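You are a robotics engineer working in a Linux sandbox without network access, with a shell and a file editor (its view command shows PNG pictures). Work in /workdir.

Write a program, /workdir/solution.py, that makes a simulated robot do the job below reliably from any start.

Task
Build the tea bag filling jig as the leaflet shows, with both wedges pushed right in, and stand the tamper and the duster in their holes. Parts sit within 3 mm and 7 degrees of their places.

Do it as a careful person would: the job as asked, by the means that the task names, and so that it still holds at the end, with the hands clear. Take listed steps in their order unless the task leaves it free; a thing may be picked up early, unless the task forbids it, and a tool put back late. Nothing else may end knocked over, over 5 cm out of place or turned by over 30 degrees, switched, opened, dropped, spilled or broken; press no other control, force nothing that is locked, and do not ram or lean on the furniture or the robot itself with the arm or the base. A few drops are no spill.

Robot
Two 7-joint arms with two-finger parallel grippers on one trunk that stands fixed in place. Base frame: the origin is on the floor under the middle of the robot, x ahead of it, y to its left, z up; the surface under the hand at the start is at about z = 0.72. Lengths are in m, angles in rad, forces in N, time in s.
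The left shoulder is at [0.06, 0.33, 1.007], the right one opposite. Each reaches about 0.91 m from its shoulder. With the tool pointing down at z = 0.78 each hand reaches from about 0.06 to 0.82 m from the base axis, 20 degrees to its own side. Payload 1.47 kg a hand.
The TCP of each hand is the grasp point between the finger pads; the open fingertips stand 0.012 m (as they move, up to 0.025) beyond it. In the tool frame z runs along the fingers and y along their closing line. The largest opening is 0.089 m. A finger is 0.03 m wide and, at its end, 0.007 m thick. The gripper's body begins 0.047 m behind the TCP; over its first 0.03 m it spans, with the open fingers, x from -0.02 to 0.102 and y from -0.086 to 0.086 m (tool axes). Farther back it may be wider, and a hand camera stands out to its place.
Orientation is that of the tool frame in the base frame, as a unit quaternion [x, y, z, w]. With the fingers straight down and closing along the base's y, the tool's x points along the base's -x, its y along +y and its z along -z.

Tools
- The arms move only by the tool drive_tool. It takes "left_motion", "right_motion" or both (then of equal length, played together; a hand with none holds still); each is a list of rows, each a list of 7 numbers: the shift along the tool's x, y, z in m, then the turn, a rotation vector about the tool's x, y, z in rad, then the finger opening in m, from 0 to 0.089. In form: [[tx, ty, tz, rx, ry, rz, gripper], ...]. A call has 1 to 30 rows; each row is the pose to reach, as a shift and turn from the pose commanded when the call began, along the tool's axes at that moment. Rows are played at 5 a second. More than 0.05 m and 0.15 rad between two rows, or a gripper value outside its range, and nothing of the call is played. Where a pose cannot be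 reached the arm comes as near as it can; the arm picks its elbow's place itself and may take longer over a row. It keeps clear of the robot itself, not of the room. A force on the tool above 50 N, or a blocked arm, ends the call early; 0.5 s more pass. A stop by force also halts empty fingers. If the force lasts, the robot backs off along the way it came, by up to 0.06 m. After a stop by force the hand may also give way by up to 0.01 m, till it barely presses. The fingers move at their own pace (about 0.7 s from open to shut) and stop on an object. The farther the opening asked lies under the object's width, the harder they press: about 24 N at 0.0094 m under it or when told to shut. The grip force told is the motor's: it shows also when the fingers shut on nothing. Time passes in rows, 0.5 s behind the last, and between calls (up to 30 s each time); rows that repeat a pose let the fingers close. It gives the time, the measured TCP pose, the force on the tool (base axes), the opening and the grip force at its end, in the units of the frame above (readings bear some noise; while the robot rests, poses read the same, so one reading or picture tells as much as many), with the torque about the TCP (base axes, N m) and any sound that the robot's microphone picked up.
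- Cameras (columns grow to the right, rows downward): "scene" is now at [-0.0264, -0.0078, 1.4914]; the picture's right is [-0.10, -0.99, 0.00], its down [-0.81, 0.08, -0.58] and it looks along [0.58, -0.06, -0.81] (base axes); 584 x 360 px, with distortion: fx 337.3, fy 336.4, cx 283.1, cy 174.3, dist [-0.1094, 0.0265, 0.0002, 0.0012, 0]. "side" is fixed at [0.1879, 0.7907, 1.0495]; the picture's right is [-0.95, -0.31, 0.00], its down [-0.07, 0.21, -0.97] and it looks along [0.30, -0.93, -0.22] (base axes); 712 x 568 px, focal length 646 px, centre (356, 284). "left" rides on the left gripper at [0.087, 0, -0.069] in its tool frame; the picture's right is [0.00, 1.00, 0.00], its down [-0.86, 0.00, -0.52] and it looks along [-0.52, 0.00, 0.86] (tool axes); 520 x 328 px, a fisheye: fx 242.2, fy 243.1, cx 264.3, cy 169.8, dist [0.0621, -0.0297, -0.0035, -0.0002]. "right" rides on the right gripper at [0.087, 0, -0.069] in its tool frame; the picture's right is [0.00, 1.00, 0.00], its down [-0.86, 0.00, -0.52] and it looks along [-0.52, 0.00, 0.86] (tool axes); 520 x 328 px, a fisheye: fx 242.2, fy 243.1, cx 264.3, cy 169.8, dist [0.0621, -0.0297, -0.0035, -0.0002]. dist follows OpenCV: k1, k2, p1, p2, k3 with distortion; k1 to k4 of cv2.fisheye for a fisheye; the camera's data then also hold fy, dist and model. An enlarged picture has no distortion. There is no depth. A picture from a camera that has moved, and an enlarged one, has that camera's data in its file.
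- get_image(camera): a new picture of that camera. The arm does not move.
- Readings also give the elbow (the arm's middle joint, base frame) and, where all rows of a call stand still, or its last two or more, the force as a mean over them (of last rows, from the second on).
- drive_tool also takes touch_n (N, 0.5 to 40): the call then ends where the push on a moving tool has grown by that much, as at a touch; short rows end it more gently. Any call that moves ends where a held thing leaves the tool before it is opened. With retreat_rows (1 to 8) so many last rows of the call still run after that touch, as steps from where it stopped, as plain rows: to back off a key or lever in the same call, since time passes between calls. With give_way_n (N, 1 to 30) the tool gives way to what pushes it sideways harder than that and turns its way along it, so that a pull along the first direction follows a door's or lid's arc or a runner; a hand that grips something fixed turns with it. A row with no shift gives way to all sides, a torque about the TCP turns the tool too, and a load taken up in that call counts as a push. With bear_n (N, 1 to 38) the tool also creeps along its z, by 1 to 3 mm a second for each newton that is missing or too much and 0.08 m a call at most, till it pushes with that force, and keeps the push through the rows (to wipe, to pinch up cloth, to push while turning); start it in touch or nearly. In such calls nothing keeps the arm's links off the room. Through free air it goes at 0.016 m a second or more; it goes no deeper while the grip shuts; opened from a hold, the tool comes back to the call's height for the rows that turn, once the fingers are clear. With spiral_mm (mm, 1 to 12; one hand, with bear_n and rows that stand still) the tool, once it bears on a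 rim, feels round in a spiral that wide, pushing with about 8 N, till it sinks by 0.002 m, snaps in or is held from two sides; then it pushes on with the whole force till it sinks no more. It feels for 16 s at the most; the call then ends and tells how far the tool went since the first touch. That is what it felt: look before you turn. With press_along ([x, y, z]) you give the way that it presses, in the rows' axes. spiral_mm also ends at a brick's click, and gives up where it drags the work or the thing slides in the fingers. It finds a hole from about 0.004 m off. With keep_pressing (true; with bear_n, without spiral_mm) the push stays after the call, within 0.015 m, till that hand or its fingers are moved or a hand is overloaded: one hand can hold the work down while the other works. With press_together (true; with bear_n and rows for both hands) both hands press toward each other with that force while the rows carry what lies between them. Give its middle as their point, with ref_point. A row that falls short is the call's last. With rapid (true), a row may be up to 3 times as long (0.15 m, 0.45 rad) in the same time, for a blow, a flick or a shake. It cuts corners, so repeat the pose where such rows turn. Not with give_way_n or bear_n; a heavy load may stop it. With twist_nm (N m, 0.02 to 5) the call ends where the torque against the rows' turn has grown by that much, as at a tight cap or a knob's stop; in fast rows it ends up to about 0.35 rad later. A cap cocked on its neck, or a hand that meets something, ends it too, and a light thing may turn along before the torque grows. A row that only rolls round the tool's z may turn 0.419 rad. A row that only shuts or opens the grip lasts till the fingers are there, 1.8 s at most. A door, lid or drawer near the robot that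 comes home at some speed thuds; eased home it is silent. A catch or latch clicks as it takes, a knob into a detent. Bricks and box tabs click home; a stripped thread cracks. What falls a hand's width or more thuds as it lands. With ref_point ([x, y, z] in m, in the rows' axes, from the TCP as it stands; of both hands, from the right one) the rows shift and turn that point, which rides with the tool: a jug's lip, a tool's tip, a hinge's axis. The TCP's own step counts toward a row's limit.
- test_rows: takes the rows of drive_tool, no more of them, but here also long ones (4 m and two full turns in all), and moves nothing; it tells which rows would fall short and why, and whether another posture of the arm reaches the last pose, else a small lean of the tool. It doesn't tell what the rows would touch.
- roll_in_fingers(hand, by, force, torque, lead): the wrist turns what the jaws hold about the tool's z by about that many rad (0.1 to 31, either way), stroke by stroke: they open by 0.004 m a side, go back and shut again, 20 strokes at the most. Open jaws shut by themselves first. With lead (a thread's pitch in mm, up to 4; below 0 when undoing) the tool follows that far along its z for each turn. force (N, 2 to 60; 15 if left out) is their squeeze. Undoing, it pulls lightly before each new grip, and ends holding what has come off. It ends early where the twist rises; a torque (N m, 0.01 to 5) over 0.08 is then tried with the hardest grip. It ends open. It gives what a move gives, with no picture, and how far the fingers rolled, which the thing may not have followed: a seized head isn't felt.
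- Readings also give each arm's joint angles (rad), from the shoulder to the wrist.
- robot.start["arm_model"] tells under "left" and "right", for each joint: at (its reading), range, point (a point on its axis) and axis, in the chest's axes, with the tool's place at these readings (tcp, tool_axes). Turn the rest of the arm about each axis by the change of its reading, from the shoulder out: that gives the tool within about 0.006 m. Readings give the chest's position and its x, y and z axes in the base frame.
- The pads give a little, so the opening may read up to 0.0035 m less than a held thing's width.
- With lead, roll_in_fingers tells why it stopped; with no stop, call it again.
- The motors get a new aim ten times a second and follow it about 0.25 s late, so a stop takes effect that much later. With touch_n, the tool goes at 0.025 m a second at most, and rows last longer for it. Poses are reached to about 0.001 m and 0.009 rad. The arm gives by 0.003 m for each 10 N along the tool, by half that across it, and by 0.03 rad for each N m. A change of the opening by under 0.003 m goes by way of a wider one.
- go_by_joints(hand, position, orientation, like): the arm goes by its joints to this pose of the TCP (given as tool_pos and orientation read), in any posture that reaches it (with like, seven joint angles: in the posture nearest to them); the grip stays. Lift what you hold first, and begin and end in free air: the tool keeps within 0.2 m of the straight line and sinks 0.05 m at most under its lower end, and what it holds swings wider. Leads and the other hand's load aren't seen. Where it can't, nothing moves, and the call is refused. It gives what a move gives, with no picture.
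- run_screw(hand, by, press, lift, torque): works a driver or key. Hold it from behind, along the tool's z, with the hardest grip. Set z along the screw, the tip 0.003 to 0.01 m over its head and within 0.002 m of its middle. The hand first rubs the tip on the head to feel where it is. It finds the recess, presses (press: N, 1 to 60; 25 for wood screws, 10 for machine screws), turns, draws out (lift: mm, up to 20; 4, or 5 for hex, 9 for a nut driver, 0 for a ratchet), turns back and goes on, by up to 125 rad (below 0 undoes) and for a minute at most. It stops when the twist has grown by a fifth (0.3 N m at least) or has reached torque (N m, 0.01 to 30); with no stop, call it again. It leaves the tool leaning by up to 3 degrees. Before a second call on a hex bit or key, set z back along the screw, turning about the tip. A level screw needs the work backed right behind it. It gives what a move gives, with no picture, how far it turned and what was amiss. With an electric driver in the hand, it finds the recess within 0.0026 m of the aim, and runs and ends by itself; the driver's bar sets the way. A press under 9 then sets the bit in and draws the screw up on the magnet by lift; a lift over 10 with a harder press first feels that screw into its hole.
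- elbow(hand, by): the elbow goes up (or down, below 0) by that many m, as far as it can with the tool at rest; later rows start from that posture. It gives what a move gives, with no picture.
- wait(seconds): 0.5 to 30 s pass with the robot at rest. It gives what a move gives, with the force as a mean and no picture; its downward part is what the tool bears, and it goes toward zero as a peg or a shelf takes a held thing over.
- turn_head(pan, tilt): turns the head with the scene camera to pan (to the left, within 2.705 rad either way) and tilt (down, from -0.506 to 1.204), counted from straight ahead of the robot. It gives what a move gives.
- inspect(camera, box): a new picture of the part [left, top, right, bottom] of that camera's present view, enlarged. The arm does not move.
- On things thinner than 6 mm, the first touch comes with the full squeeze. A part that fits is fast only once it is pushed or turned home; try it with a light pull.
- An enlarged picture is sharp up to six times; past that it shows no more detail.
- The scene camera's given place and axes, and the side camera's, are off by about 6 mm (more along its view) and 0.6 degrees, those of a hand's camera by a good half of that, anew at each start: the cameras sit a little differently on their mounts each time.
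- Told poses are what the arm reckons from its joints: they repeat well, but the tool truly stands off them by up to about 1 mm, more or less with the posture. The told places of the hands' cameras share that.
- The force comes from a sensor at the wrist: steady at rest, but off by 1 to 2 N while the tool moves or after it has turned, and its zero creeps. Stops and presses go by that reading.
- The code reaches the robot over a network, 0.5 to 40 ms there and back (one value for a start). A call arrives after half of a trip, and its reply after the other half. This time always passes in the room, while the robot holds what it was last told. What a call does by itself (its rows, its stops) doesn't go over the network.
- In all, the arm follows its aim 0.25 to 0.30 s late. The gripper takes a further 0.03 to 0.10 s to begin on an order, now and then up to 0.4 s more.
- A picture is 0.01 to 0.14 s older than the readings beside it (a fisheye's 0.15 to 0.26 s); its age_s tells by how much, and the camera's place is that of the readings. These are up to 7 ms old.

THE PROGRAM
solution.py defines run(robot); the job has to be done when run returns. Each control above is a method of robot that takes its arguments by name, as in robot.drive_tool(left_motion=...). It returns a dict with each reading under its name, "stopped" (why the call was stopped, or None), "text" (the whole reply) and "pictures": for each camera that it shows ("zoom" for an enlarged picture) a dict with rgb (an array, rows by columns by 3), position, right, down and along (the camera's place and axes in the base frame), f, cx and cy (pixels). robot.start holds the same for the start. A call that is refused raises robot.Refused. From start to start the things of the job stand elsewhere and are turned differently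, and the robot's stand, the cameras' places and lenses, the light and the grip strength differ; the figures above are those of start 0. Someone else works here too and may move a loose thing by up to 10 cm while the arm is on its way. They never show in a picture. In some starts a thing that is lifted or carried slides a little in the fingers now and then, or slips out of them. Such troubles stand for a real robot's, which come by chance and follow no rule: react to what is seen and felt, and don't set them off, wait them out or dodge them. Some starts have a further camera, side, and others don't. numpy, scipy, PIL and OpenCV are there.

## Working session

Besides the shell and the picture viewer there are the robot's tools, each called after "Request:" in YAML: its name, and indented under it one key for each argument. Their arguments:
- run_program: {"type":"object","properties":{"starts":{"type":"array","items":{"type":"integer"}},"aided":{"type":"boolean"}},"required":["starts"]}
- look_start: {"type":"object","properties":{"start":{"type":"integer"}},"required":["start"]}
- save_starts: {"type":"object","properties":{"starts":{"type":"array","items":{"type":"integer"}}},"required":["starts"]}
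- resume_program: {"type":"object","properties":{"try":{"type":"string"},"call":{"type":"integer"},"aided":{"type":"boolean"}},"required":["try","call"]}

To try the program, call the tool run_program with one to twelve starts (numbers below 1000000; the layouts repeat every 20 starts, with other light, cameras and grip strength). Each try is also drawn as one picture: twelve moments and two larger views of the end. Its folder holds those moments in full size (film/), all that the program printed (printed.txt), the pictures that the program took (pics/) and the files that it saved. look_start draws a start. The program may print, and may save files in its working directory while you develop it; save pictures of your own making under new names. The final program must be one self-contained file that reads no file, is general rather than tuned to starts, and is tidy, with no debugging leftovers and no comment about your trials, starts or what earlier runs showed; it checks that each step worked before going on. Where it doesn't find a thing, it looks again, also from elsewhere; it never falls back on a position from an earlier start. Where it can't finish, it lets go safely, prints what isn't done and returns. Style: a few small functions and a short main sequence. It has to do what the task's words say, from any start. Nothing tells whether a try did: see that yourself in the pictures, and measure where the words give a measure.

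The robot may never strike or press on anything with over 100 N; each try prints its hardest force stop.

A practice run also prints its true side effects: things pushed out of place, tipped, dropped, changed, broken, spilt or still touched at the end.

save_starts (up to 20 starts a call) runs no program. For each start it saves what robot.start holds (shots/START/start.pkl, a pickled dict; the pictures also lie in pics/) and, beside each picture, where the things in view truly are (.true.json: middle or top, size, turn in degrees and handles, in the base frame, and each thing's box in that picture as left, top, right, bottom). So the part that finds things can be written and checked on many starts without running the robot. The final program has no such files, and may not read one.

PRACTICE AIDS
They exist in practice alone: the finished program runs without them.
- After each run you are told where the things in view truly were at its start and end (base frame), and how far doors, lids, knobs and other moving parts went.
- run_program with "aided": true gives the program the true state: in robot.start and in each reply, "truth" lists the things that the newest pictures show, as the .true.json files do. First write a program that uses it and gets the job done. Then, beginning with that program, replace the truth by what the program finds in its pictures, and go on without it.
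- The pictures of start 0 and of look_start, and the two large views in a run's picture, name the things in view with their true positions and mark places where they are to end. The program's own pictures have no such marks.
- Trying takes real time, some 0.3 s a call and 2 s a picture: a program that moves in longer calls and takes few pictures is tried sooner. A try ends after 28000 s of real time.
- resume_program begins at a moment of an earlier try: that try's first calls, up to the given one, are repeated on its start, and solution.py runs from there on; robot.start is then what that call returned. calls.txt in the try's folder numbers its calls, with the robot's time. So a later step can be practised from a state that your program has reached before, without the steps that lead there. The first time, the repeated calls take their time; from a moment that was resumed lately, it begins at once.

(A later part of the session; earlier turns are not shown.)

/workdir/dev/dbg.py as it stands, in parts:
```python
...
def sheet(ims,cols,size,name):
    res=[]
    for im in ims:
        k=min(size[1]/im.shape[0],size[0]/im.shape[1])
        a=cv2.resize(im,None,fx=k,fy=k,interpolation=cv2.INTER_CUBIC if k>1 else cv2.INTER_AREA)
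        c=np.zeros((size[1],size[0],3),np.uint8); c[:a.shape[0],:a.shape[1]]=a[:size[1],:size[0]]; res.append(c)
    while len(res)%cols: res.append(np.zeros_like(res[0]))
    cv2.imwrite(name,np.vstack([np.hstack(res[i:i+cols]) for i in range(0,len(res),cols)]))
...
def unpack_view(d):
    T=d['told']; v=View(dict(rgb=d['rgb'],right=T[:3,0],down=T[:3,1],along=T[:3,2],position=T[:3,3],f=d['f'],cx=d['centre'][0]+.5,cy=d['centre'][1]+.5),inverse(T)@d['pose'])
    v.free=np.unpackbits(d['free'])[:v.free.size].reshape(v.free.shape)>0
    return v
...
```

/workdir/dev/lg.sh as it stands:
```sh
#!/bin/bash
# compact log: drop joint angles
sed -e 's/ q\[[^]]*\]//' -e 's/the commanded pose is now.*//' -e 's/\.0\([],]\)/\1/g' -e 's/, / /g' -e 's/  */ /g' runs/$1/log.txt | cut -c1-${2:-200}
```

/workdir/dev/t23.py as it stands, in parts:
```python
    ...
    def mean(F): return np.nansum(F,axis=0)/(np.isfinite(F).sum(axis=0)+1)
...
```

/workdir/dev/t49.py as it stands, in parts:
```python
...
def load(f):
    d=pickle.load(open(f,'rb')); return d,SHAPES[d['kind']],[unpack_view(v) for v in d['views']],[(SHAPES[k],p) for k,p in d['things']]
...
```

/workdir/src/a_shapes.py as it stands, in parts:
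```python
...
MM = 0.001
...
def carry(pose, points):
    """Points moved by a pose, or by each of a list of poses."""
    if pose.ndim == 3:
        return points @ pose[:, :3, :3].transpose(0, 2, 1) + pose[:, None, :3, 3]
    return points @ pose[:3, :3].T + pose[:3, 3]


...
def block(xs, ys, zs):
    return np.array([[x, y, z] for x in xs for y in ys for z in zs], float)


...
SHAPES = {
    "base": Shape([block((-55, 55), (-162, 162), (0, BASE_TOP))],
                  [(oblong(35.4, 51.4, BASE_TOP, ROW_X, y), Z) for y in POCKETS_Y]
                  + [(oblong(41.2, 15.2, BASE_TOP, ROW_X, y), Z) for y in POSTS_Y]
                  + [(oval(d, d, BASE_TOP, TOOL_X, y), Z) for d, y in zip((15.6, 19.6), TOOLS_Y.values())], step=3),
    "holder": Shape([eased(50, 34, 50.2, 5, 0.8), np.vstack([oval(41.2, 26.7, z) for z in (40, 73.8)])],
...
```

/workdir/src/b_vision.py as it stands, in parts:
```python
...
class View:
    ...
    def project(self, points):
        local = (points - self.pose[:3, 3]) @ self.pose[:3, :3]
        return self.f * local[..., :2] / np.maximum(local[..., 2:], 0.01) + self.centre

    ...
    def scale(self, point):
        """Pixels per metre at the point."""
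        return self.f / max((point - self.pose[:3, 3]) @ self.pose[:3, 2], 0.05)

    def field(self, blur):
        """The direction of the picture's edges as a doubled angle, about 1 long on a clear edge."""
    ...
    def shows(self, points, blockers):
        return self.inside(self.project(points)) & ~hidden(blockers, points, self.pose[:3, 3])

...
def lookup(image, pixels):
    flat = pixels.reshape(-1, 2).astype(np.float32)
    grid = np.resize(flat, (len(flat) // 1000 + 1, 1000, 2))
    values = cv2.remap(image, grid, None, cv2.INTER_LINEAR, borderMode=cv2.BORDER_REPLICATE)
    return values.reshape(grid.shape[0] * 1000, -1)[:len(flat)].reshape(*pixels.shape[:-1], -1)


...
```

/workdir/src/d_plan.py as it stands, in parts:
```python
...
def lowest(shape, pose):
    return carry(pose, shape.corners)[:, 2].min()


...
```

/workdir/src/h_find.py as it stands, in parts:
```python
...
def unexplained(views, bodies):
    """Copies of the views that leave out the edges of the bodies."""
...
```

```bash
cd /workdir; bash dev/lg.sh 031_start136 170 | grep -n "PLAN\|Trouble\|TROUBLE\|trouble" | head -40; ls runs/031_start136 | head -80; cat dev/dbg.py; cat dev/L.py; cat dev/t63.py
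```

```text
46:PLAN holder holder right 0.35 [-1.591e+02 -3.717e+02 3.000e-01] [-7.0000e-02 -1.0000e-01 1.3996e+02] [ 20. -93. 8.] [ 0. 0. 90.]
72:PLAN holder holder right 0.48 [-186. -158.5 0.3] [ 3.00e-02 -8.00e-02 1.61e+02] [ 20. -31. 8.] [ -0. -0. -90.]
99:PLAN holder holder right 0.5 [ -92.2 -265.1 0.6] [-1.2000e-01 0.0000e+00 -1.3547e+02] [20. 31. 8.] [ -0. -0. -90.]
125:PLAN holder holder right 2.89 [-6.420e+01 -4.014e+02 1.000e-01] [ 0.01 0.03 -9.7 ] [-170. -350. 0.] [ -0. -0. -44.99]
140:PLAN holder holder right 0.38 [-170. -350. 0.] [ -0. 0. 135.01] [20. 93. 8.] [ -0. -0. -90.]
166:PLAN upright upright right 0.04 [-5.860e+01 -3.511e+02 1.000e-01] [ 3.0000e-02 1.0000e-02 -1.0542e+02] [ 20. -140. 8.] [ -0. -0. -90.]
194:PLAN upright upright right 0.61 [-1.619e+02 -2.281e+02 2.000e-01] [ 4.000e-02 2.000e-02 -2.053e+01] [ 20. 140. 8.] [ 0. 0. 90.]
220:PLAN bar bar right 1.37 [-108.8 13.4 -0.2] [-2.000e-02 2.000e-02 8.917e+01] [ 20. -0. 103.] [ 0. 0. 90.]
247:PLAN wedge wedge right 2.27 [-177.2 124.4 -0. ] [-2.0000e-02 -1.0000e-02 -1.4439e+02] [ 20. -145.5 115. ] [ 0. 0. -90.]
277:PLAN wedge wedge left 3.59 [-175.1 316.7 -0. ] [-1.000e-02 -1.000e-02 -9.313e+01] [-170. 130. 0.] [ 0. 0. -179.99]
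491:PLAN wedge wedge left 2.18 [-167.6 132.4 -0.3] [ -0.82 -0.32 -134.14] [ 20. 145.5 115. ] [ 0. 0. 90.]
559:PLAN funnel funnel right 0.67 [-9.000e-01 2.021e+02 -1.000e-01] [ 0.3 0.94 -74.48] [ 20. -93. 72.] [ 0. 0. -75.]
587:PLAN funnel funnel right 1.2 [-92.3 384.9 -0.5] [ -0.85 0.21 -89.81] [ 20. -31. 72.] [ 0. 0. -75.]
615:PLAN funnel funnel left 0.97 [2.510e+01 4.003e+02 3.000e-01] [ 0.33 0.45 135.03] [20. 31. 72.] [ 0. 0. 120.]
calls.txt
film
film.png
k001_pick_holder.pkl
k002_held_holder.pkl
k003_held_holder.pkl
k004_seated_holder.pkl
k005_pick_holder.pkl
k006_held_holder.pkl
k007_held_holder.pkl
k008_seated_holder.pkl
k009_pick_holder.pkl
k010_held_holder.pkl
k011_held_holder.pkl
k012_seated_holder.pkl
k013_pick_holder.pkl
k014_held_holder.pkl
k015_pick_holder.pkl
k016_held_holder.pkl
k017_held_holder.pkl
k018_seated_holder.pkl
k019_pick_upright.pkl
k020_held_upright.pkl
k021_held_upright.pkl
k022_seated_upright.pkl
k023_pick_upright.pkl
k024_held_upright.pkl
k025_held_upright.pkl
k026_seated_upright.pkl
k027_pick_bar.pkl
k028_held_bar.pkl
k029_held_bar.pkl
k030_seated_bar.pkl
k031_pick_wedge.pkl
k032_held_wedge.pkl
k033_held_wedge.pkl
k034_held_wedge.pkl
k035_seated_wedge.pkl
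k036_pick_wedge.pkl
k037_held_wedge.pkl
k038_pick_wedge.pkl
k039_held_wedge.pkl
k040_held_wedge.pkl
k041_held_wedge.pkl
k042_seated_wedge.pkl
k043_seated_wedge.pkl
k044_seated_wedge.pkl
k045_pick_funnel.pkl
k046_held_funnel.pkl
k047_held_funnel.pkl
k048_seated_funnel.pkl
k049_pick_funnel.pkl
k050_held_funnel.pkl
k051_held_funnel.pkl
k052_seated_funnel.pkl
k053_pick_funnel.pkl
k054_held_funnel.pkl
k055_held_funnel.pkl
k056_seated_funnel.pkl
log.txt
pics
printed.txt
s039_holder.pkl
s063_holder.pkl
s088_holder.pkl
s112_holder.pkl
s128_holder.pkl
s152_upright.pkl
s178_upright.pkl
s202_bar.pkl
s227_wedge.pkl
s254_wedge.pkl
s370_wedge.pkl
s398_wedge.pkl
s418_wedge.pkl
s437_funnel.pkl
s463_funnel.pkl
s489_funnel.pkl
s514_funnel.pkl
s612_funnel.pkl
def draw(view,items,zoom=1.0,blockers=(),crop=None):
    im=cv2.resize(view.rgb.astype(np.uint8)[:,:,::-1],None,fx=zoom,fy=zoom,interpolation=cv2.INTER_CUBIC).copy()
    allpx=[]
    for it in items:
        shape,pose=it[:2]; col=it[2] if len(it)>2 else (0,255,0)
        idx=view.visible(shape,pose,[b for b in blockers if b[1] is not pose])
        px=(view.project(carry(pose,shape.points[idx]))+0.5)*zoom-0.5; allpx.append(px)
        for u,v in px: cv2.circle(im,(int(round(u*16)),int(round(v*16))),10,col,-1,cv2.LINE_AA,4)
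    if crop is not None:
        px=np.vstack(allpx); lo=np.maximum(px.min(0)-crop,0).astype(int); hi=(px.max(0)+crop).astype(int); im=im[lo[1]:hi[1],lo[0]:hi[0]]
    return im
def sheet(ims,cols,size,name):
    res=[]
    for im in ims:
        k=min(size[1]/im.shape[0],size[0]/im.shape[1])
        a=cv2.resize(im,None,fx=k,fy=k,interpolation=cv2.INTER_CUBIC if k>1 else cv2.INTER_AREA)
        c=np.zeros((size[1],size[0],3),np.uint8); c[:a.shape[0],:a.shape[1]]=a[:size[1],:size[0]]; res.append(c)
    while len(res)%cols: res.append(np.zeros_like(res[0]))
    cv2.imwrite(name,np.vstack([np.hstack(res[i:i+cols]) for i in range(0,len(res),cols)]))
def fmt(T): return f"{np.round(T[:3,3]*1000,1)} {np.round(turn_of(T)/DEG,2)}"
KIND={'jig base':'base','bag holder':'holder','upright':'upright','funnel bar':'bar','locking wedge':'wedge','leaf funnel':'funnel','leaf tamper':'tamper','leaf duster':'duster'}
def true_pose(t):
    k=KIND[t['name']]
    return k,frame([*t['centre'][:2],t['foot_top_z'][0]],Z*DEG*(t['yaw']+(90 if k=='base' else 0)))
def truth_of(start):
    import json,glob
    T={}
    for f in glob.glob(f'/workdir/shots/{start%20}/pics/*.true.json'):
        for t in json.load(open(f))['things']: T[(t['name'],tuple(t['centre']))]=t
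    return [true_pose(t) for t in T.values()]
import pickle,time
def log(*a):
    with open('log.txt','a') as f: print(*a,file=f)
def save(n,o): pickle.dump(o,open(n+'.pkl','wb'))
def pack(v): return dict(rgb=v.rgb.astype(np.uint8),told=v.told,pose=v.pose,f=v.f,centre=v.centre,free=np.packbits(v.free))
def unpack_view(d):
    T=d['told']; v=View(dict(rgb=d['rgb'],right=T[:3,0],down=T[:3,1],along=T[:3,2],position=T[:3,3],f=d['f'],cx=d['centre'][0]+.5,cy=d['centre'][1]+.5),inverse(T)@d['pose'])
    v.free=np.unpackbits(d['free'])[:v.free.size].reshape(v.free.shape)>0
    return v
def load_pic(path):
    import json
    d=json.load(open(path.replace('.png','.json'))); d['rgb']=cv2.imread(path)[:,:,::-1].copy(); return d
class Spy:
    def __init__(s,robot): s._r=robot; s.start=robot.start; s.Refused=robot.Refused; s.n=0; s.last=robot.start
    def __getattr__(s,name):
        def f(**a):
            try: r=getattr(s._r,name)(**a)
            except s._r.Refused as e: log('   REFUSED',name,str(e)[:300]); raise
            s.n+=1; s.last=r
            h=a.get('hand') or ('left' if 'left_motion' in a else 'right' if 'right_motion' in a else None)
            if h:
                o={k:v for k,v in a.items() if k not in('hand','left_motion','right_motion','position','orientation','like')}
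                row=np.round(np.array(a[h+'_motion'][-1])*1000,1).tolist() if name=='drive_tool' else ''
                log(f"   #{s.n} {r['clock']:.0f}s {h[0]} {name[:5]} {row} {o or ''} -> {np.round(np.array(r[h+'_tool_pos'])*1000,1).tolist()} F{np.round(r[h+'_wrist_force'],1).tolist()} g{r[h+'_finger_gap']*1000:.1f} q{np.round(r[h+'_joint angles'],2).tolist()} {(r['stopped'] or '')[:150]}")
            for k in ('sound','sounds'):
                if r.get(k): log('   SOUND',r[k])
            return r
        return f
def load_data(i):
    d=pickle.load(open(f'/workdir/data/{i}.pkl','rb')); return d['jig'],[unpack_view(v) for v in d['views']]
def sharpness(shape,pose,views,blockers=(),sig=0.7):
    a=b=0
    for v in views:
        idx=v.visible(shape,pose,blockers)
        if len(idx)<5: continue
        px,n,st=v.trace(carry(pose,shape.points[idx]),shape.tangents[idx]@pose[:3,:3].T)
        off,clear=edge_offsets(v,px,n,3*sig+0.5); w=st*shape.lengths[idx]
        a+=np.sum(w*clear*np.exp(-off**2/2/sig**2)); b+=w.sum()
    return a/max(b,1e-9)
def tune(build,params,cases,step=0.6,rounds=3,sig=0.7,reach=2*MM):
    """cases: list of [pose, views, spread, blockers]"""
    def score(p,keep=False):
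        sh=build(**p); t=0
        for c in cases:
            m=fit(sh,c[0],c[1],c[2],c[3],reach=reach); t+=sharpness(sh,m.pose,c[1],c[3],sig)
            if keep: c[0]=m.pose
        return t/len(cases)
    for r in range(rounds):
        s0=score(params,True)
        for k in params:
            lo,hi=(score({**params,k:params[k]+d}) for d in(-step,step))
            cur=lo-2*s0+hi
            d=np.clip(step*(lo-hi)/(2*cur),-1.5*step,1.5*step) if cur<0 else step*np.sign(hi-lo)
            s1=score({**params,k:params[k]+d})
            if s1>s0: params[k]+=d; s0=s1
        print(round(s0,3),{k:round(float(v),2) for k,v in params.items()},flush=True); step*=0.7
    return params
DEBUG=False

KEPT=[0]
def keep(tag,kind,pose,views,hand,bench):
    KEPT[0]+=1
    save(f'k{KEPT[0]:03d}_{tag}_{kind}',dict(kind=kind,pose=pose,views=[pack(v) for v in views],tool=hand.pose,jig=bench.jig,things=[(t.kind,t.pose) for t in bench.things if t is not hand.load],clock=bench.readings['clock']))
def snapshot(bench,tag):
    n=bench.robot.n
    save(f's{n:03d}_{tag}',dict(n=n,start={k:(v if k!='pictures' else {c:{a:(b if a!='rgb' else np.zeros((*b.shape[:2],0))) for a,b in p.items()} for c,p in v.items()}) for k,v in bench.robot.start.items() if k!='truth'},
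        readings={k:v for k,v in bench.readings.items() if k not in('pictures','arm_model','truth')},jig=bench.jig,mounts=bench.mounts,head=bench.head,
        table=bench.table,things=[(t.kind,t.pose) for t in bench.things],hands=[(h.aim,h.opening,h.parked) for h in bench.hands]))
def restore(robot,d):
    robot.start=d['start']; robot.n=d['n']; b=Bench(robot); b.readings.update(d['readings'])
    b.jig,b.mounts,b.head,b.surveyed=d['jig'],d['mounts'],d['head'],True
    b.things=[Thing(*t[:2]) for t in d['things']]; b.table=d.get('table',b.jig)
    if 'first' in d: b.at_first=([unpack_view(v) for v in d['first'][0]],[(SHAPES[t[0]],t[1]) for t in d['first'][1]])
    for h,v in zip(b.hands,d['hands']): h.aim,h.opening,h.parked=v
    return b
def keep_survey(bench,views):
    save(f'v{bench.robot.n:03d}',dict(jig=bench.jig,table=bench.table,views=[pack(v) for v in views],things=[(t.kind,t.pose) for t in bench.things]))
def offline(d):
    class R:
        n=0
    return restore(R(),d)
import os
os.environ['OPENBLAS_NUM_THREADS']='1'; os.environ['OMP_NUM_THREADS']='1'
import cv2; cv2.setNumThreads(1)
import glob,pickle,sys
for _f in sorted(glob.glob('/workdir/src/*.py'))+['/workdir/dev/dbg.py']:
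    exec(compile(open(_f).read(),_f,'exec'))
np.set_printoptions(suppress=True,linewidth=200)
log=lambda *a: print(*a) if DEBUG else None
exec(open('/workdir/dev/L.py').read())
ims=[]
for f in sys.argv[2:]:
    d=pickle.load(open(f,'rb')); v=unpack_view(d['views'][0])
    z=500/max(v.size)
    ims.append(cv2.resize(v.rgb,None,fx=z,fy=z,interpolation=cv2.INTER_AREA))
    ims.append(draw(v,[(SHAPES[d['kind']],d['pose'])]+[(SHAPES[k],p) for k,p,*s in d['things'] if k=='funnel'],z,[]))
sheet(ims,2,(500,500),'v/'+sys.argv[1]+'.png')
```

```bash
cd /workdir; bash dev/lg.sh 031_start136 170 | sed -n 277,296p; python dev/t63.py sd runs/031_start136/k014_held_holder.pkl runs/031_start136/k036_pick_wedge.pkl runs/031_start136/k037_held_wedge.pkl; sed -n 1,60p src/d_plan.py
```

```text
PLAN wedge wedge left 3.59 [-175.1 316.7 -0. ] [-1.000e-02 -1.000e-02 -9.313e+01] [-170. 130. 0.] [ 0. 0. -179.99]
 #255 443s l drive [0 0 0 0 0 0 34] -> [260.1 379.6 1060.2] F[0 0.1 -0.5] g33.7 
 #256 445s r go_by -> [259.1 -440.2 1059.2] F[0.3 0.5 0.3] g24.1 
 #257 448s l go_by -> [464.7 158.1 842.6] F[0.1 0.3 -0.2] g33.7 
 #258 448s l drive [-6.8 0 18.8 0 0 -0 34] -> [464.2 158.2 822.4] F[-0.2 0.3 -0.7] g33.7 
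pick wedge left moved [-7.3 -5.5 -1. ] [-0.02 0.14 -6.06] 0.87 0.89
 #261 454s l drive [-31 4.6 64.5 -36.5 -4.3 102.5 34] {'touch_n': 5} -> [459.7 165.3 751] F[0.1 -0.1 -0.2] g33.7 
 #262 455s l drive [0 0 0 0 0 0 6] -> [459.8 165.3 751.3] F[0.1 -0.1 0.5] g18.2 
 #263 456s l drive [27 -0.1 -75.3 0 0 0 6] -> [460.1 166.2 830.9] F[-0.3 0 -0.3] g18.2 
 #264 458s l go_by -> [475.3 -35.3 822.1] F[-0.5 0.1 -0.2] g18.2 
 #265 460s l drive [-13.7 0 37.6 -0 0 0 6] {'touch_n': 8} -> [476.1 -35.7 801.1] F[0.1 -0.1 -0.3] g18.2 stopped in row 2 (left hand): the force on the tool changed by as 
SETBACK the left hand was stopped on its way (stopped in row 2 (left hand): the force on the tool changed by as much as was asked; the commanded pose now lies on the row'
 #266 462s l go_by -> [474.4 -30.5 783] F[0.1 -0.1 -0.3] g18.2 
 held [ 0.6 -0.2 0.4] [-0. 0.27 0.04] 0.56 0.76
 #269 465s l drive [-14.2 0.4 35.6 1.3 -3.5 -4.9 6] {'touch_n': 3} -> [473.8 -29.2 756.8] F[0.2 0.4 -0.1] g18.2 stopped in row 2 (left hand): the force on the tool change
 #270 467s l drive [0 0 0 0 0 0 28] -> [474.7 -29.4 756.5] F[0.5 0.1 -0.1] g28.1 
 #271 468s l drive [27.3 0.1 -75.2 -0 0 -0 28] -> [474.3 -29.3 837.1] F[0 0.2 -0.5] g28.1 
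 #272 470s l drive [34.1 0.2 -94 -0 0 -0 28] -> [473.8 -29.1 936.1] F[0.1 0.2 -0.8] g28.1 
 #273 472s l go_by -> [259.8 380.5 1059.1] F[0.6 -0.3 -0.6] g28.1 
 #274 474s l drive [0 0 0 0 0 0 89] -> [260.2 380.5 1060.6] F[0.6 0.1 -0.4] g88.8 


# ---------------------------------------------------------------- room for the hand

@dataclass(eq=False)
class Thing:
    kind: str
    pose: np.ndarray

    @property
    def body(self):
        return SHAPES[self.kind], self.pose

    @property
    def middle(self):
        return carry(self.pose, SHAPES[self.kind].middle)


TABLE_Z = 0.72
TABLE_X, TABLE_Y = (-250, 85), (-460, 440)                 # the working area round the base, in mm
SURROUNDINGS = Shape([block((-900, 600), (-585, -485), (-100, 900)),                       # the wall
                      np.vstack([block((85, 270), (-455, -20), (0,)), block((232, 270), (-455, -20), (275,))]),
                      np.vstack([block((90, 270), (5, 435), (0,)), block((120, 270), (5, 435), (273,))])], step=6)
UNSURVEYED = Shape([block(TABLE_X, TABLE_Y, (0, 150))], step=20)
PARKED = {side: Shape([block((-200, 370), (side * 265, side * 530), (960, 1500))], step=20) for side in (-1, 1)}


def clearance(shape, pose, bodies, limit):
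    """The least gap between a shape and the bodies, up to the limit."""
    for other, place in bodies:
        into = inverse(place) @ pose
        middle = carry(into, shape.middle)
        if np.linalg.norm(middle - np.clip(middle, other.low, other.high)) < shape.radius + limit:
            limit = other.gaps(carry(into, shape.skin), limit).min()
            limit = shape.gaps(carry(inverse(into), other.skin), limit).min()
    return limit


def least_gaps(points, bodies, limit):
    """For each set of points, the least gap to the bodies, up to the limit."""
    low, high = points.reshape(-1, 3).min(axis=0), points.reshape(-1, 3).max(axis=0)
    gaps = np.full(len(points), limit)
    for shape, pose in bodies:
        middle = carry(pose, shape.middle)
        if np.linalg.norm(middle - np.clip(middle, low, high)) < shape.radius + limit:
            gaps = np.minimum(gaps, shape.gaps(carry(inverse(pose), points), limit).min(axis=1))
    return gaps


def link_room(joints, angles, walls):
    """For each posture, the least gap between the arm's links and the walls."""
    return least_gaps(joints.balls(angles), walls, 0.05 + LINK_RADIUS) - LINK_RADIUS


def lowest(shape, pose):
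    return carry(pose, shape.corners)[:, 2].min()


@dataclass(eq=False)
class Grip:
```

View /workdir/v/sd.png

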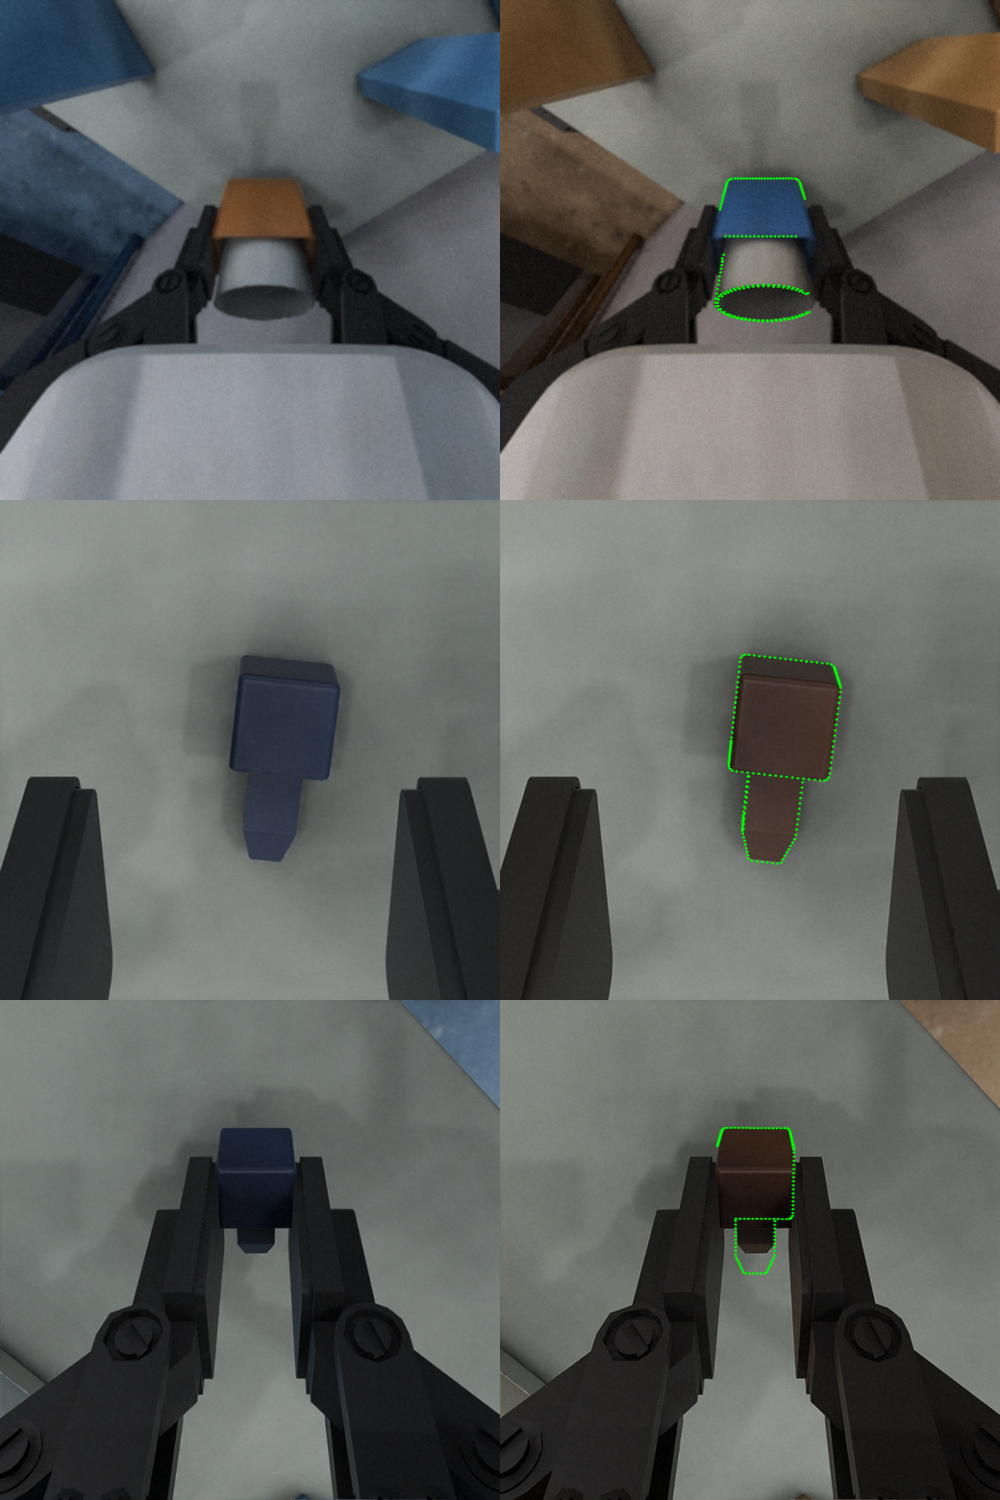

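```bash
cd /workdir; cat > dev/t64.py <<'E'
exec(open('/workdir/dev/L.py').read())
import random
fs=sorted(glob.glob('runs/02[5689]_*/k*_pick_*.pkl')+glob.glob('runs/03[01]_*/k*_pick_*.pkl'))
hs=[f for f in sorted(glob.glob('runs/02[5689]_*/k*_held_*.pkl')+glob.glob('runs/03[01]_*/k*_held_*.pkl')) if os.path.getsize(f)>0]
def stat(view,bodies,places,mm,power):
    bare=unexplained([view],bodies)[0]
    sc=view.scale(places.mean(axis=0))
    e=np.linalg.norm(view.field(max(1,round(mm*MM*sc))),axis=2)**power*bare.free
    d=cv2.GaussianBlur(e,(0,0),0.008*sc)
    ok=view.shows(places,bodies)
    return (lookup(d,view.project(places))[:,0]*ok).max()
P=[(0.3,2),(0.3,4),(0.3,8),(0.6,4),(0.6,8)]
random.seed(0)
pos={}
for f in fs:
    k=f.split('_')[-1][:-4]
    if k in('bar','tamper','duster'): continue
    d=pickle.load(open(f,'rb'))
    if lowest(SHAPES[k],d['pose'])>0.7225 or len(pos.get(k,[]))>=40: continue
    if k!='funnel' and random.random()<0.6: continue
    v=unpack_view(d['views'][0]); mid=carry(d['pose'],SHAPES[k].middle)
    bodies=[(SHAPES[a],p) for a,p in d['things'] if np.abs(p-d['pose']).max()>1e-2 and np.linalg.norm(p[:3,3]-d['pose'][:3,3])>0.02]
    places=block(range(-30,31,10),range(-30,31,10),(0,))*MM+[mid[0],mid[1],0.73]
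    pos.setdefault(k,[]).append([stat(v,bodies,places,*p) for p in P])
for k,a in pos.items(): print(k,len(a),'min',np.round(np.min(a,0),3),'med',np.round(np.median(a,0),3))
neg=[]
for f in hs:
    d=pickle.load(open(f,'rb'))
    if len(d['views'])!=1: continue
    k=d['kind']; v=unpack_view(d['views'][0]); mid=carry(d['pose'],SHAPES[k].middle)
    bodies=[(SHAPES[a],p) for a,p in d['things']]+[(SHAPES[k],d['pose'])]
    places=block(range(-40,41,10),range(-40,41,10),(0,))*MM+[mid[0],mid[1],0.73]
    neg.append(([stat(v,bodies,places,*p) for p in P],f))
a=np.array([n[0] for n in neg]); print('neg',len(a),'med',np.round(np.median(a,0),3),'90',np.round(np.percentile(a,90,axis=0),3))
for s,f in sorted(neg,key=lambda n:-n[0][2])[:8]: print(np.round(s,3),f)
E
time python dev/t64.py
```

```text
holder 40 min [0.388 0.303 0.23  0.364 0.282] med [0.495 0.391 0.294 0.446 0.343]
wedge 37 min [0.204 0.13  0.082 0.19  0.12 ] med [0.253 0.166 0.11  0.236 0.161]
funnel 40 min [0.147 0.086 0.048 0.097 0.059] med [0.357 0.238 0.165 0.304 0.213]
upright 40 min [0.231 0.129 0.073 0.151 0.087] med [0.277 0.179 0.111 0.21  0.128]
neg 31 med [0.167 0.097 0.053 0.112 0.055] 90 [0.312 0.177 0.093 0.183 0.113]
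[0.189 0.149 0.119 0.2   0.162] runs/028_start96/k038_held_wedge.pkl
[0.312 0.189 0.098 0.189 0.098] runs/026_start92/k014_held_holder.pkl
[0.313 0.189 0.096 0.189 0.096] runs/030_start115/k014_held_holder.pkl
[0.147 0.115 0.093 0.157 0.129] runs/029_start110/k030_held_wedge.pkl
[0.125 0.099 0.084 0.144 0.12 ] runs/031_start136/k037_held_wedge.pkl
[0.11  0.094 0.081 0.126 0.111] runs/030_start114/k032_held_wedge.pkl
[0.312 0.183 0.08  0.183 0.08 ] runs/028_start96/k014_held_holder.pkl
[0.313 0.177 0.079 0.177 0.079] runs/025_start89/k014_held_holder.pkl
real	1m59.815s
user	1m51.509s
sys	0m3.891s
```

```bash
cd /workdir; cat > dev/t65.py <<'E'
exec(open('/workdir/dev/L.py').read())
ims=[]
for f in sys.argv[1:]:
    d=pickle.load(open(f,'rb')); k=d['kind']; v=unpack_view(d['views'][0]); mid=carry(d['pose'],SHAPES[k].middle)
    bodies=[(SHAPES[a],p) for a,p in d['things']]+[(SHAPES[k],d['pose'])]
    places=block(range(-40,41,10),range(-40,41,10),(0,))*MM+[mid[0],mid[1],0.73]
    bare=unexplained([v],bodies)[0]; sc=v.scale(places.mean(axis=0))
    e=np.linalg.norm(v.field(max(1,round(0.6*MM*sc))),axis=2)**4*bare.free
    im=v.rgb[:,:,::-1].astype(np.uint8).copy(); im[...,2]=np.maximum(im[...,2],255*e); im[~bare.free]//=2
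    for p,o in zip(v.project(places),v.shows(places,bodies)): cv2.circle(im,p.round().astype(int),2,(0,255,0) if o else (255,0,0),-1)
    ims.append(im); print(f,sc,v.size)
sheet(ims,3,(450,450),'v/t65.png')
E
python dev/t65.py runs/028_start96/k038_held_wedge.pkl runs/026_start92/k014_held_holder.pkl runs/029_start110/k030_held_wedge.pkl runs/031_start136/k037_held_wedge.pkl runs/030_start114/k032_held_wedge.pkl runs/025_start89/k014_held_holder.pkl
```

```text
runs/028_start96/k038_held_wedge.pkl 3402.1593272292484 [520 520]
runs/026_start92/k014_held_holder.pkl 1387.9623457992839 [520 520]
runs/029_start110/k030_held_wedge.pkl 2861.5335926414073 [520 520]
runs/031_start136/k037_held_wedge.pkl 3306.4978975978024 [520 520]
runs/030_start114/k032_held_wedge.pkl 3312.3313327225646 [520 520]
runs/025_start89/k014_held_holder.pkl 1280.4583369908469 [520 520]
```

View /workdir/v/t65.png

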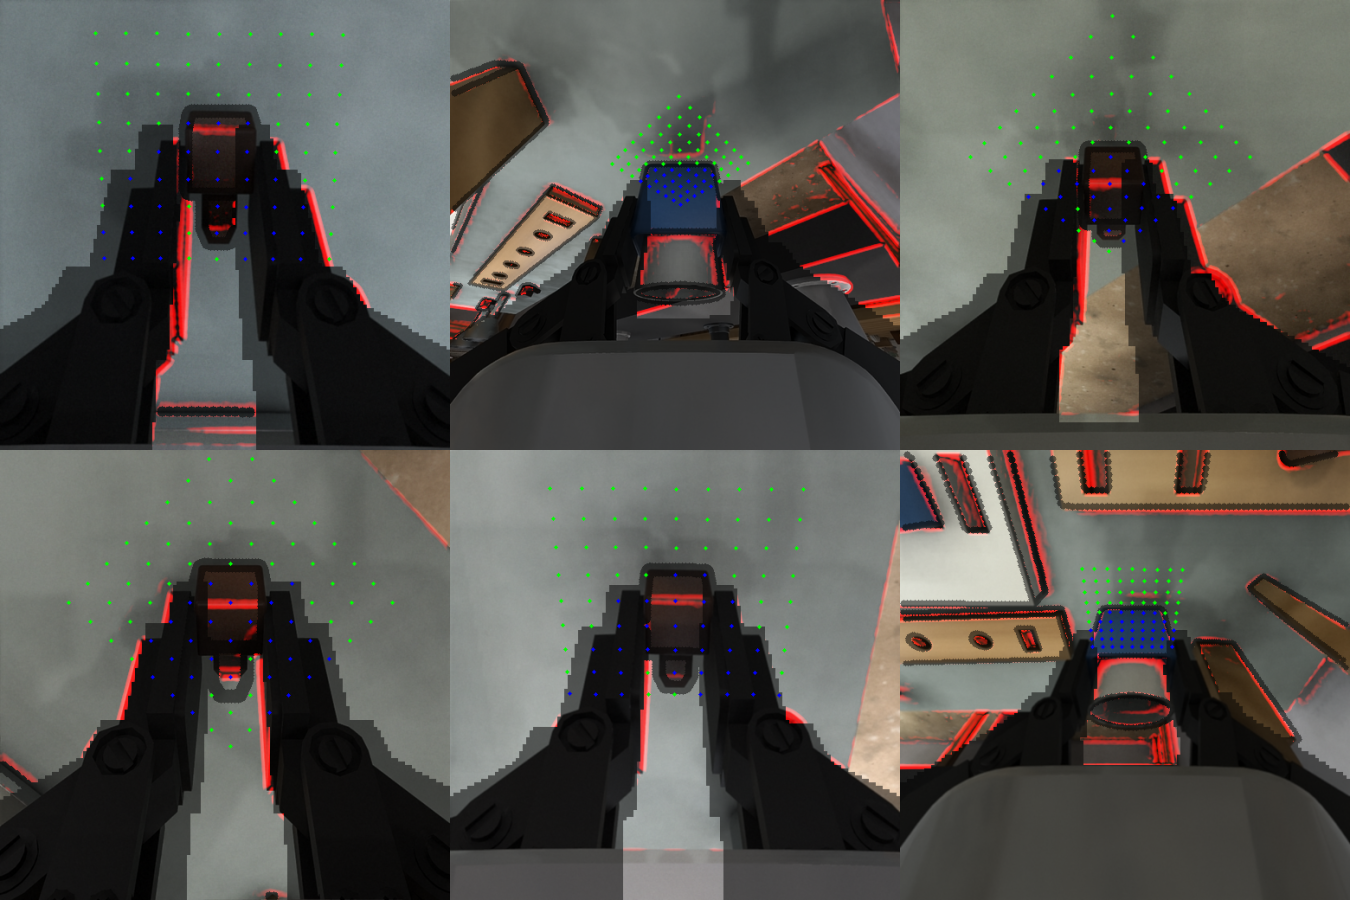

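```bash
cd /workdir; sed -n 60,249p src/d_plan.py; cat dev/x_probe.py | head -40; cat dev/build.sh
```

```text
class Grip:
    tool: np.ndarray        # the tool's pose in the part's frame
    width: float
    cost: float

    def hand(self, slack):
        return hand_shape(round(min(self.width + slack, 0.089) / MM))


# For each part: the closing axis, the width, a point between the pads, how far the fingertips' corners go past
# that point lengthwise and sideways (all in mm), and a cost that ranks the grips.
HOLDS = {
    "holder": [(Y, 34, (0, 0, 38), 11, 16, 0), (Y, 34, (0, 0, 43), 7, 16, 0.4), (X, 50, (0, 0, 38), 11, 15, 0.3),
               (X, 50, (0, 0, 43), 7, 15, 0.7), (Y, 34, (0, 0, 25), 5, 8, 1.5), (X, 50, (0, 0, 25), 5, 6, 1.5)],
    "upright": [(X, 14, (0, 0, 104), 14, 16, 0), (X, 14, (0, 0, 116), 10, 16, 0.4), (Y, 26, (0, 0, 113), 12, 16, 0.2),
                (Y, 40, (0, 0, 86), 10, 16, 0.3), (Y, 40, (0, 0, 72), 20, 5, 1), (Y, 40, (0, 0, 45), 20, 5, 1.5),
                (X, 14, (0, 0, 45), 20, 12, 1.5)],
    "bar": [(Y, 54, (x, 0, 6), 4, 16, abs(x) / 25) for x in (*range(-45, 46, 15), -170, -120, 120, 170)],
    "wedge": [(across, 18, (10.5, 0, 9), 6.5, 6.5, abs(across[2])) for across in (Y, -Y, Z, -Z)]
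             + [(across, 39, (0, 0, 9), 8, 6.3, 1) for across in (X, -X)],
    "funnel": [(Y, 52, (0, 0, 69), 14, 16, 0), (Y, 16, (0, 0, 22), 14, 8, 1.5)],
    "tamper": [(Y, 22, (0, 0, 83), 12, 16, 0), (Y, 22, (0, 0, 83), 22, 8.5, 0.7), (Y, 14, (0, 0, 42), 16, 6, 1.5)],
    "duster": [(Y, 20, (0, 0, 72), 12, 16, 0), (Y, 18, (0, 0, 40), 16, 6.5, 0.7)],
}
# The parts in the leaflet's order, and how far each goes into its seat.
DEPTHS = {"holder": 16 * MM, "upright": 16 * MM, "bar": 32 * MM, "wedge": 21 * MM, "funnel": COLLAR * MM,
          "tamper": 16 * MM, "duster": 16 * MM}
LIFTING_COST = 3                             # a grip that costs more is only good for sliding a part
SPINS = {"holder": 2, "upright": 2, "bar": 2, "wedge": 1, "funnel": 24, "tamper": 24, "duster": 24}


def contact(shape, grip):
    """How far up from near the fingertips both pads bear on the part."""
    pad = block(np.arange(-14, 15), (0,), np.arange(-38, -1)) * MM + Z * fingertip(grip.width)
    faces = [carry(grip.tool, pad + Y * side * (grip.width / 2 - 0.2 * MM)) for side in (-1, 1)]
    touching = pad[np.all(shape.gaps(np.array(faces), MM) < 0, axis=0)]
    return pad[:, 2].max() - touching[:, 2].min() if len(touching) > 15 else 0


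@lru_cache(None)
def grips(kind):
    """All ways to hold a part: each hold with the fingers leaning about the closing axis."""
    found, shape = [], SHAPES[kind]
    for (across, width, point, deep, wide, cost), side in product(HOLDS[kind], (1, -1)):
        level, down = np.eye(4), -X if across[2] else -Z
        level[:3] = np.column_stack([np.cross(across, down), across, down, np.array(point) * MM])
        for lean in np.arange(0, 181, 10) * DEG:
            cos, sin = np.cos(lean), np.sin(lean)
            tip = np.array([side * (wide - 16 * abs(cos)), 0, np.sign(cos) * (deep - 16 * sin)]) * MM
            grip = Grip(level @ frame(tip, Y * side * lean) @ frame(-Z * fingertip(width * MM)), width * MM, cost)
            room, bearing = clearance(grip.hand(8 * MM), grip.tool, [(shape, np.eye(4))], 0.01), contact(shape, grip)
            if room > 3 * MM and bearing > 2.5 * MM:
                found.append(replace(grip, cost=cost + 0.5 * max(0, 6 - bearing / MM)))
    return found


def spins(kind):
    """The turns about its own axis that leave a part looking the same."""
    return np.array([frame(turn=Z * 2 * np.pi * k / SPINS[kind]) for k in range(SPINS[kind])])


@dataclass
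class Stance:
    """A hand's pose at a part, the part's matching pose, the spare opening of the fingers and the wrist's angle."""
    tool: np.ndarray
    part: np.ndarray
    slack: float
    wrist: float
    cost: float


class Site:
    """The stances that one hand can take at one pose of a part, worked out as they are asked for."""

    def __init__(self, joints, kind, pose, bodies, walls, table, fetching, partners):
        self.joints, self.shape, self.bodies, self.walls = joints, SHAPES[kind], bodies + walls, walls
        hover = 0 if fetching else DEPTHS[kind] + 0.01
        self.rise, self.eye_height = (0.08, 0.07) if fetching else (hover + 0.04, hover)
        self.aside = pose[:3, 0] * hover * (kind == "wedge" and pose[2, 3] > table + SHOULDER * MM)
        self.slacks, self.wanted = ((0.016, 0.009), 0.012) if fetching else ((0.006, 0.016), 0.006)
        dots = carry(shifted(pose, Z * hover), self.shape.dots)
        self.watched = dots[np.argsort(dots[:, 2])[::1 + len(dots) // 16]]
        self.parts, self.known = pose @ spins(kind), {}
        self.tools = np.array([self.parts @ grip.tool for grip in grips(kind)])
        lean = np.arccos(np.clip(-self.tools[..., 2, 2], -1, 1))
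        tried = (lean < 66 * DEG) & (np.abs(self.tools[..., 2, 1]) < 0.7)
        if partners:
            tried &= np.any([np.isfinite(site.costs).any(axis=1, keepdims=True) for site in partners], axis=0)
        for index in np.flatnonzero(tried.any(axis=1)):
            corners = carry(self.tools[index], grips(kind)[index].hand(0).corners)
            tried[index] &= corners[..., 2].min(axis=1) > table + 1.4 * MM
        self.costs, self.angles = np.full(lean.shape, np.inf), np.zeros((*lean.shape, 7))
        if tried.any():
            self.angles[tried], low = joints.solve(self.tools[tried])
            above, high = joints.solve(shifted(self.tools[tried], Z * self.rise + self.aside))
            high[np.abs(above - self.angles[tried]).max(axis=1) > 1] = np.inf
            self.costs[tried] = 0.6 * low + 0.3 * high + (lean[tried] / (35 * DEG)) ** 2

    def best(self, index, grip, wrist=None):
        """The cheapest stance with a grip; turning the wrist away from the given angle costs extra."""
        best, costs = Stance(None, None, 0, 0, np.inf), self.costs[index]
        if wrist is not None:
            costs = costs + 5 * self.shape.radius * np.abs(self.angles[index, :, 6] - wrist)
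        for k in np.argsort(costs):
            for extra, slack in enumerate(self.slacks):
                cost = costs[k] + 0.6 * extra
                if cost < best.cost:
                    if (index, k, slack) not in self.known:
                        self.known[index, k, slack] = self.crowding(grip.hand(slack), index, k)
                    cost += self.known[index, k, slack]
                if cost < best.cost:
                    best = Stance(self.tools[index, k], self.parts[k], slack, self.angles[index, k, 6], cost)
        return best

    def crowding(self, hand, index, k):
        """A cost for how near the hand and the arm come to things on the way in, and for a poor view."""
        tool, part = self.tools[index, k], [(self.shape, self.parts[k])]
        room = min(self.wanted, link_room(self.joints, self.angles[index, k][None], self.walls)[0] - 5 * MM)
        if self.aside.any():
            room = clearance(hand, shifted(tool, self.aside / 2), self.bodies, room)
        for rise in np.array([0, 0.2, 0.45, 1]) * self.rise:
            room = clearance(hand, shifted(tool, Z * rise), self.bodies, room)
            if room < 0.2 * self.wanted or clearance(hand, shifted(tool, Z * rise), part, 2 * MM) < 2 * MM:
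                return np.inf
        eye = (tool @ LENS)[:3, 3] + Z * self.eye_height
        near = [(shape, pose) for shape, pose in self.bodies
                if np.linalg.norm(carry(pose, shape.middle) - self.watched[-1]) < shape.radius + 0.1]
        grazing = max(0, 0.6 - unit(eye - self.watched[0])[2])
        return 4 * (1 - room / self.wanted) ** 2 + 4 * hidden(near, self.watched, eye).mean() ** 2 + 10 * grazing


def best_transfer(kind, source, target, lifting):
    """The cheapest grip that suits both sites: cost, grip and the two stances."""
    best = (np.inf, None, None, None)
    floor = np.array([grip.cost for grip in grips(kind)]) + source.costs.min(axis=1) + target.costs.min(axis=1)
    for index in np.argsort(floor):
        if floor[index] >= best[0]:
            break
        grip = grips(kind)[index]
        if lifting and grip.cost > LIFTING_COST:
            continue
        down = target.best(index, grip)
        up = source.best(index, grip, down.wrist) if np.isfinite(down.cost) else down
        if grip.cost + up.cost + down.cost < best[0]:
            best = (grip.cost + up.cost + down.cost, grip, up, down)
    return best


@lru_cache(None)
def seats(kind):
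    """Where the parts of a kind belong, in the base's frame."""
    bar_top, across = FLOOR + SHOULDER + BAR_THICK, Z * np.pi / 2
    places = {"holder": [((ROW_X, y, FLOOR), across) for y in POCKETS_Y],
              "upright": [((ROW_X, y, FLOOR), across) for y in POSTS_Y],
              "bar": [((ROW_X, 0, FLOOR + SHOULDER), across)],
              "wedge": [((ROW_X, y + np.sign(y) * 5.5, bar_top), np.sign(y) * across) for y in POSTS_Y],
              "funnel": [((ROW_X, y, bar_top - COLLAR), 0 * Z) for y in POCKETS_Y],
              **{tool: [((TOOL_X, y, FLOOR), 0 * Z)] for tool, y in TOOLS_Y.items()}}
    return [frame(np.array(place) * MM, turn) for place, turn in places.get(kind, ())]


def sits(kind, pose, seat):
    """Whether a part is in its seat; a wedge counts once its tip has entered the tenon."""
    change, middle = inverse(seat) @ pose, SHAPES[kind].middle
    shift = carry(change, middle) - middle
    if kind == "wedge":
        shift[0] -= np.clip(shift[0], 0, 15 * MM)
    turn = np.abs(turn_of(change @ spins(kind))[:, 2]).min() * (SPINS[kind] <= 2)
    return np.linalg.norm(shift) < 3.5 * MM and change[2, 2] > np.cos(6 * DEG) and turn < 9 * DEG


# The ways in which a part can lie besides standing: the direction in the part that then points down.
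FALLEN = {"holder": (X, Y, Z), "upright": (X, Y), "wedge": (X, Y, -Y, Z), "funnel": ((61, 0, -18), Z),
          "tamper": ((74, 0, -4),), "duster": (X,)}


@lru_cache(None)
def rests(kind):
    """The poses in which a part can rest on the plane z = 0, with its middle over the origin; standing first."""
    found = []
    for down in unit(np.array([-Z, *FALLEN.get(kind, ())])):
        pose = frame(turn=np.arccos(-down[2]) * (unit(np.cross(down, -Z)) if abs(down[2]) < 0.99 else Y))
        found.append(shifted(pose, -np.r_[carry(pose, SHAPES[kind].middle)[:2], lowest(SHAPES[kind], pose)]))
    return found


def laid_flat(kind, pose, height):
    """The nearest pose in which a part rests on a level plane at this height."""
    turned, rest = max(product(pose @ spins(kind), rests(kind)), key=lambda pair: pair[0][2, :3] @ pair[1][2, :3])
    return frame([*carry(pose, SHAPES[kind].middle)[:2], height], Z * turn_of(turned @ inverse(rest))[2]) @ rest

_call=Hand.call
class Done(BaseException): pass
def _c(self,control,aim=None,**a):
    r=_call(self,control,aim,**a)
    if control in('go_by_joints',) or (control=='drive_tool' and self.name=='left'):
        p=self.robot._r.inspect(camera='scene',box=[120,90,320,260])['pictures']['zoom']
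        cv2.imwrite(f'probe{self.robot.n:03d}.jpg',p['rgb'][...,::-1])
    if self.robot.n>=267: raise Done
    return r
Hand.call=_c
_run=run
def run(robot):
    try: _run(robot)
    except Done: pass
#!/bin/bash
cd /workdir
if [ $# -eq 0 ]; then cat src/*.py | grep -v '#dev$' > solution.py; else cat src/*.py > solution.py; fi
for f in "$@"; do cat dev/$f.py >> solution.py; done
python -c "import ast;ast.parse(open('solution.py').read())"; wc -l solution.py
```

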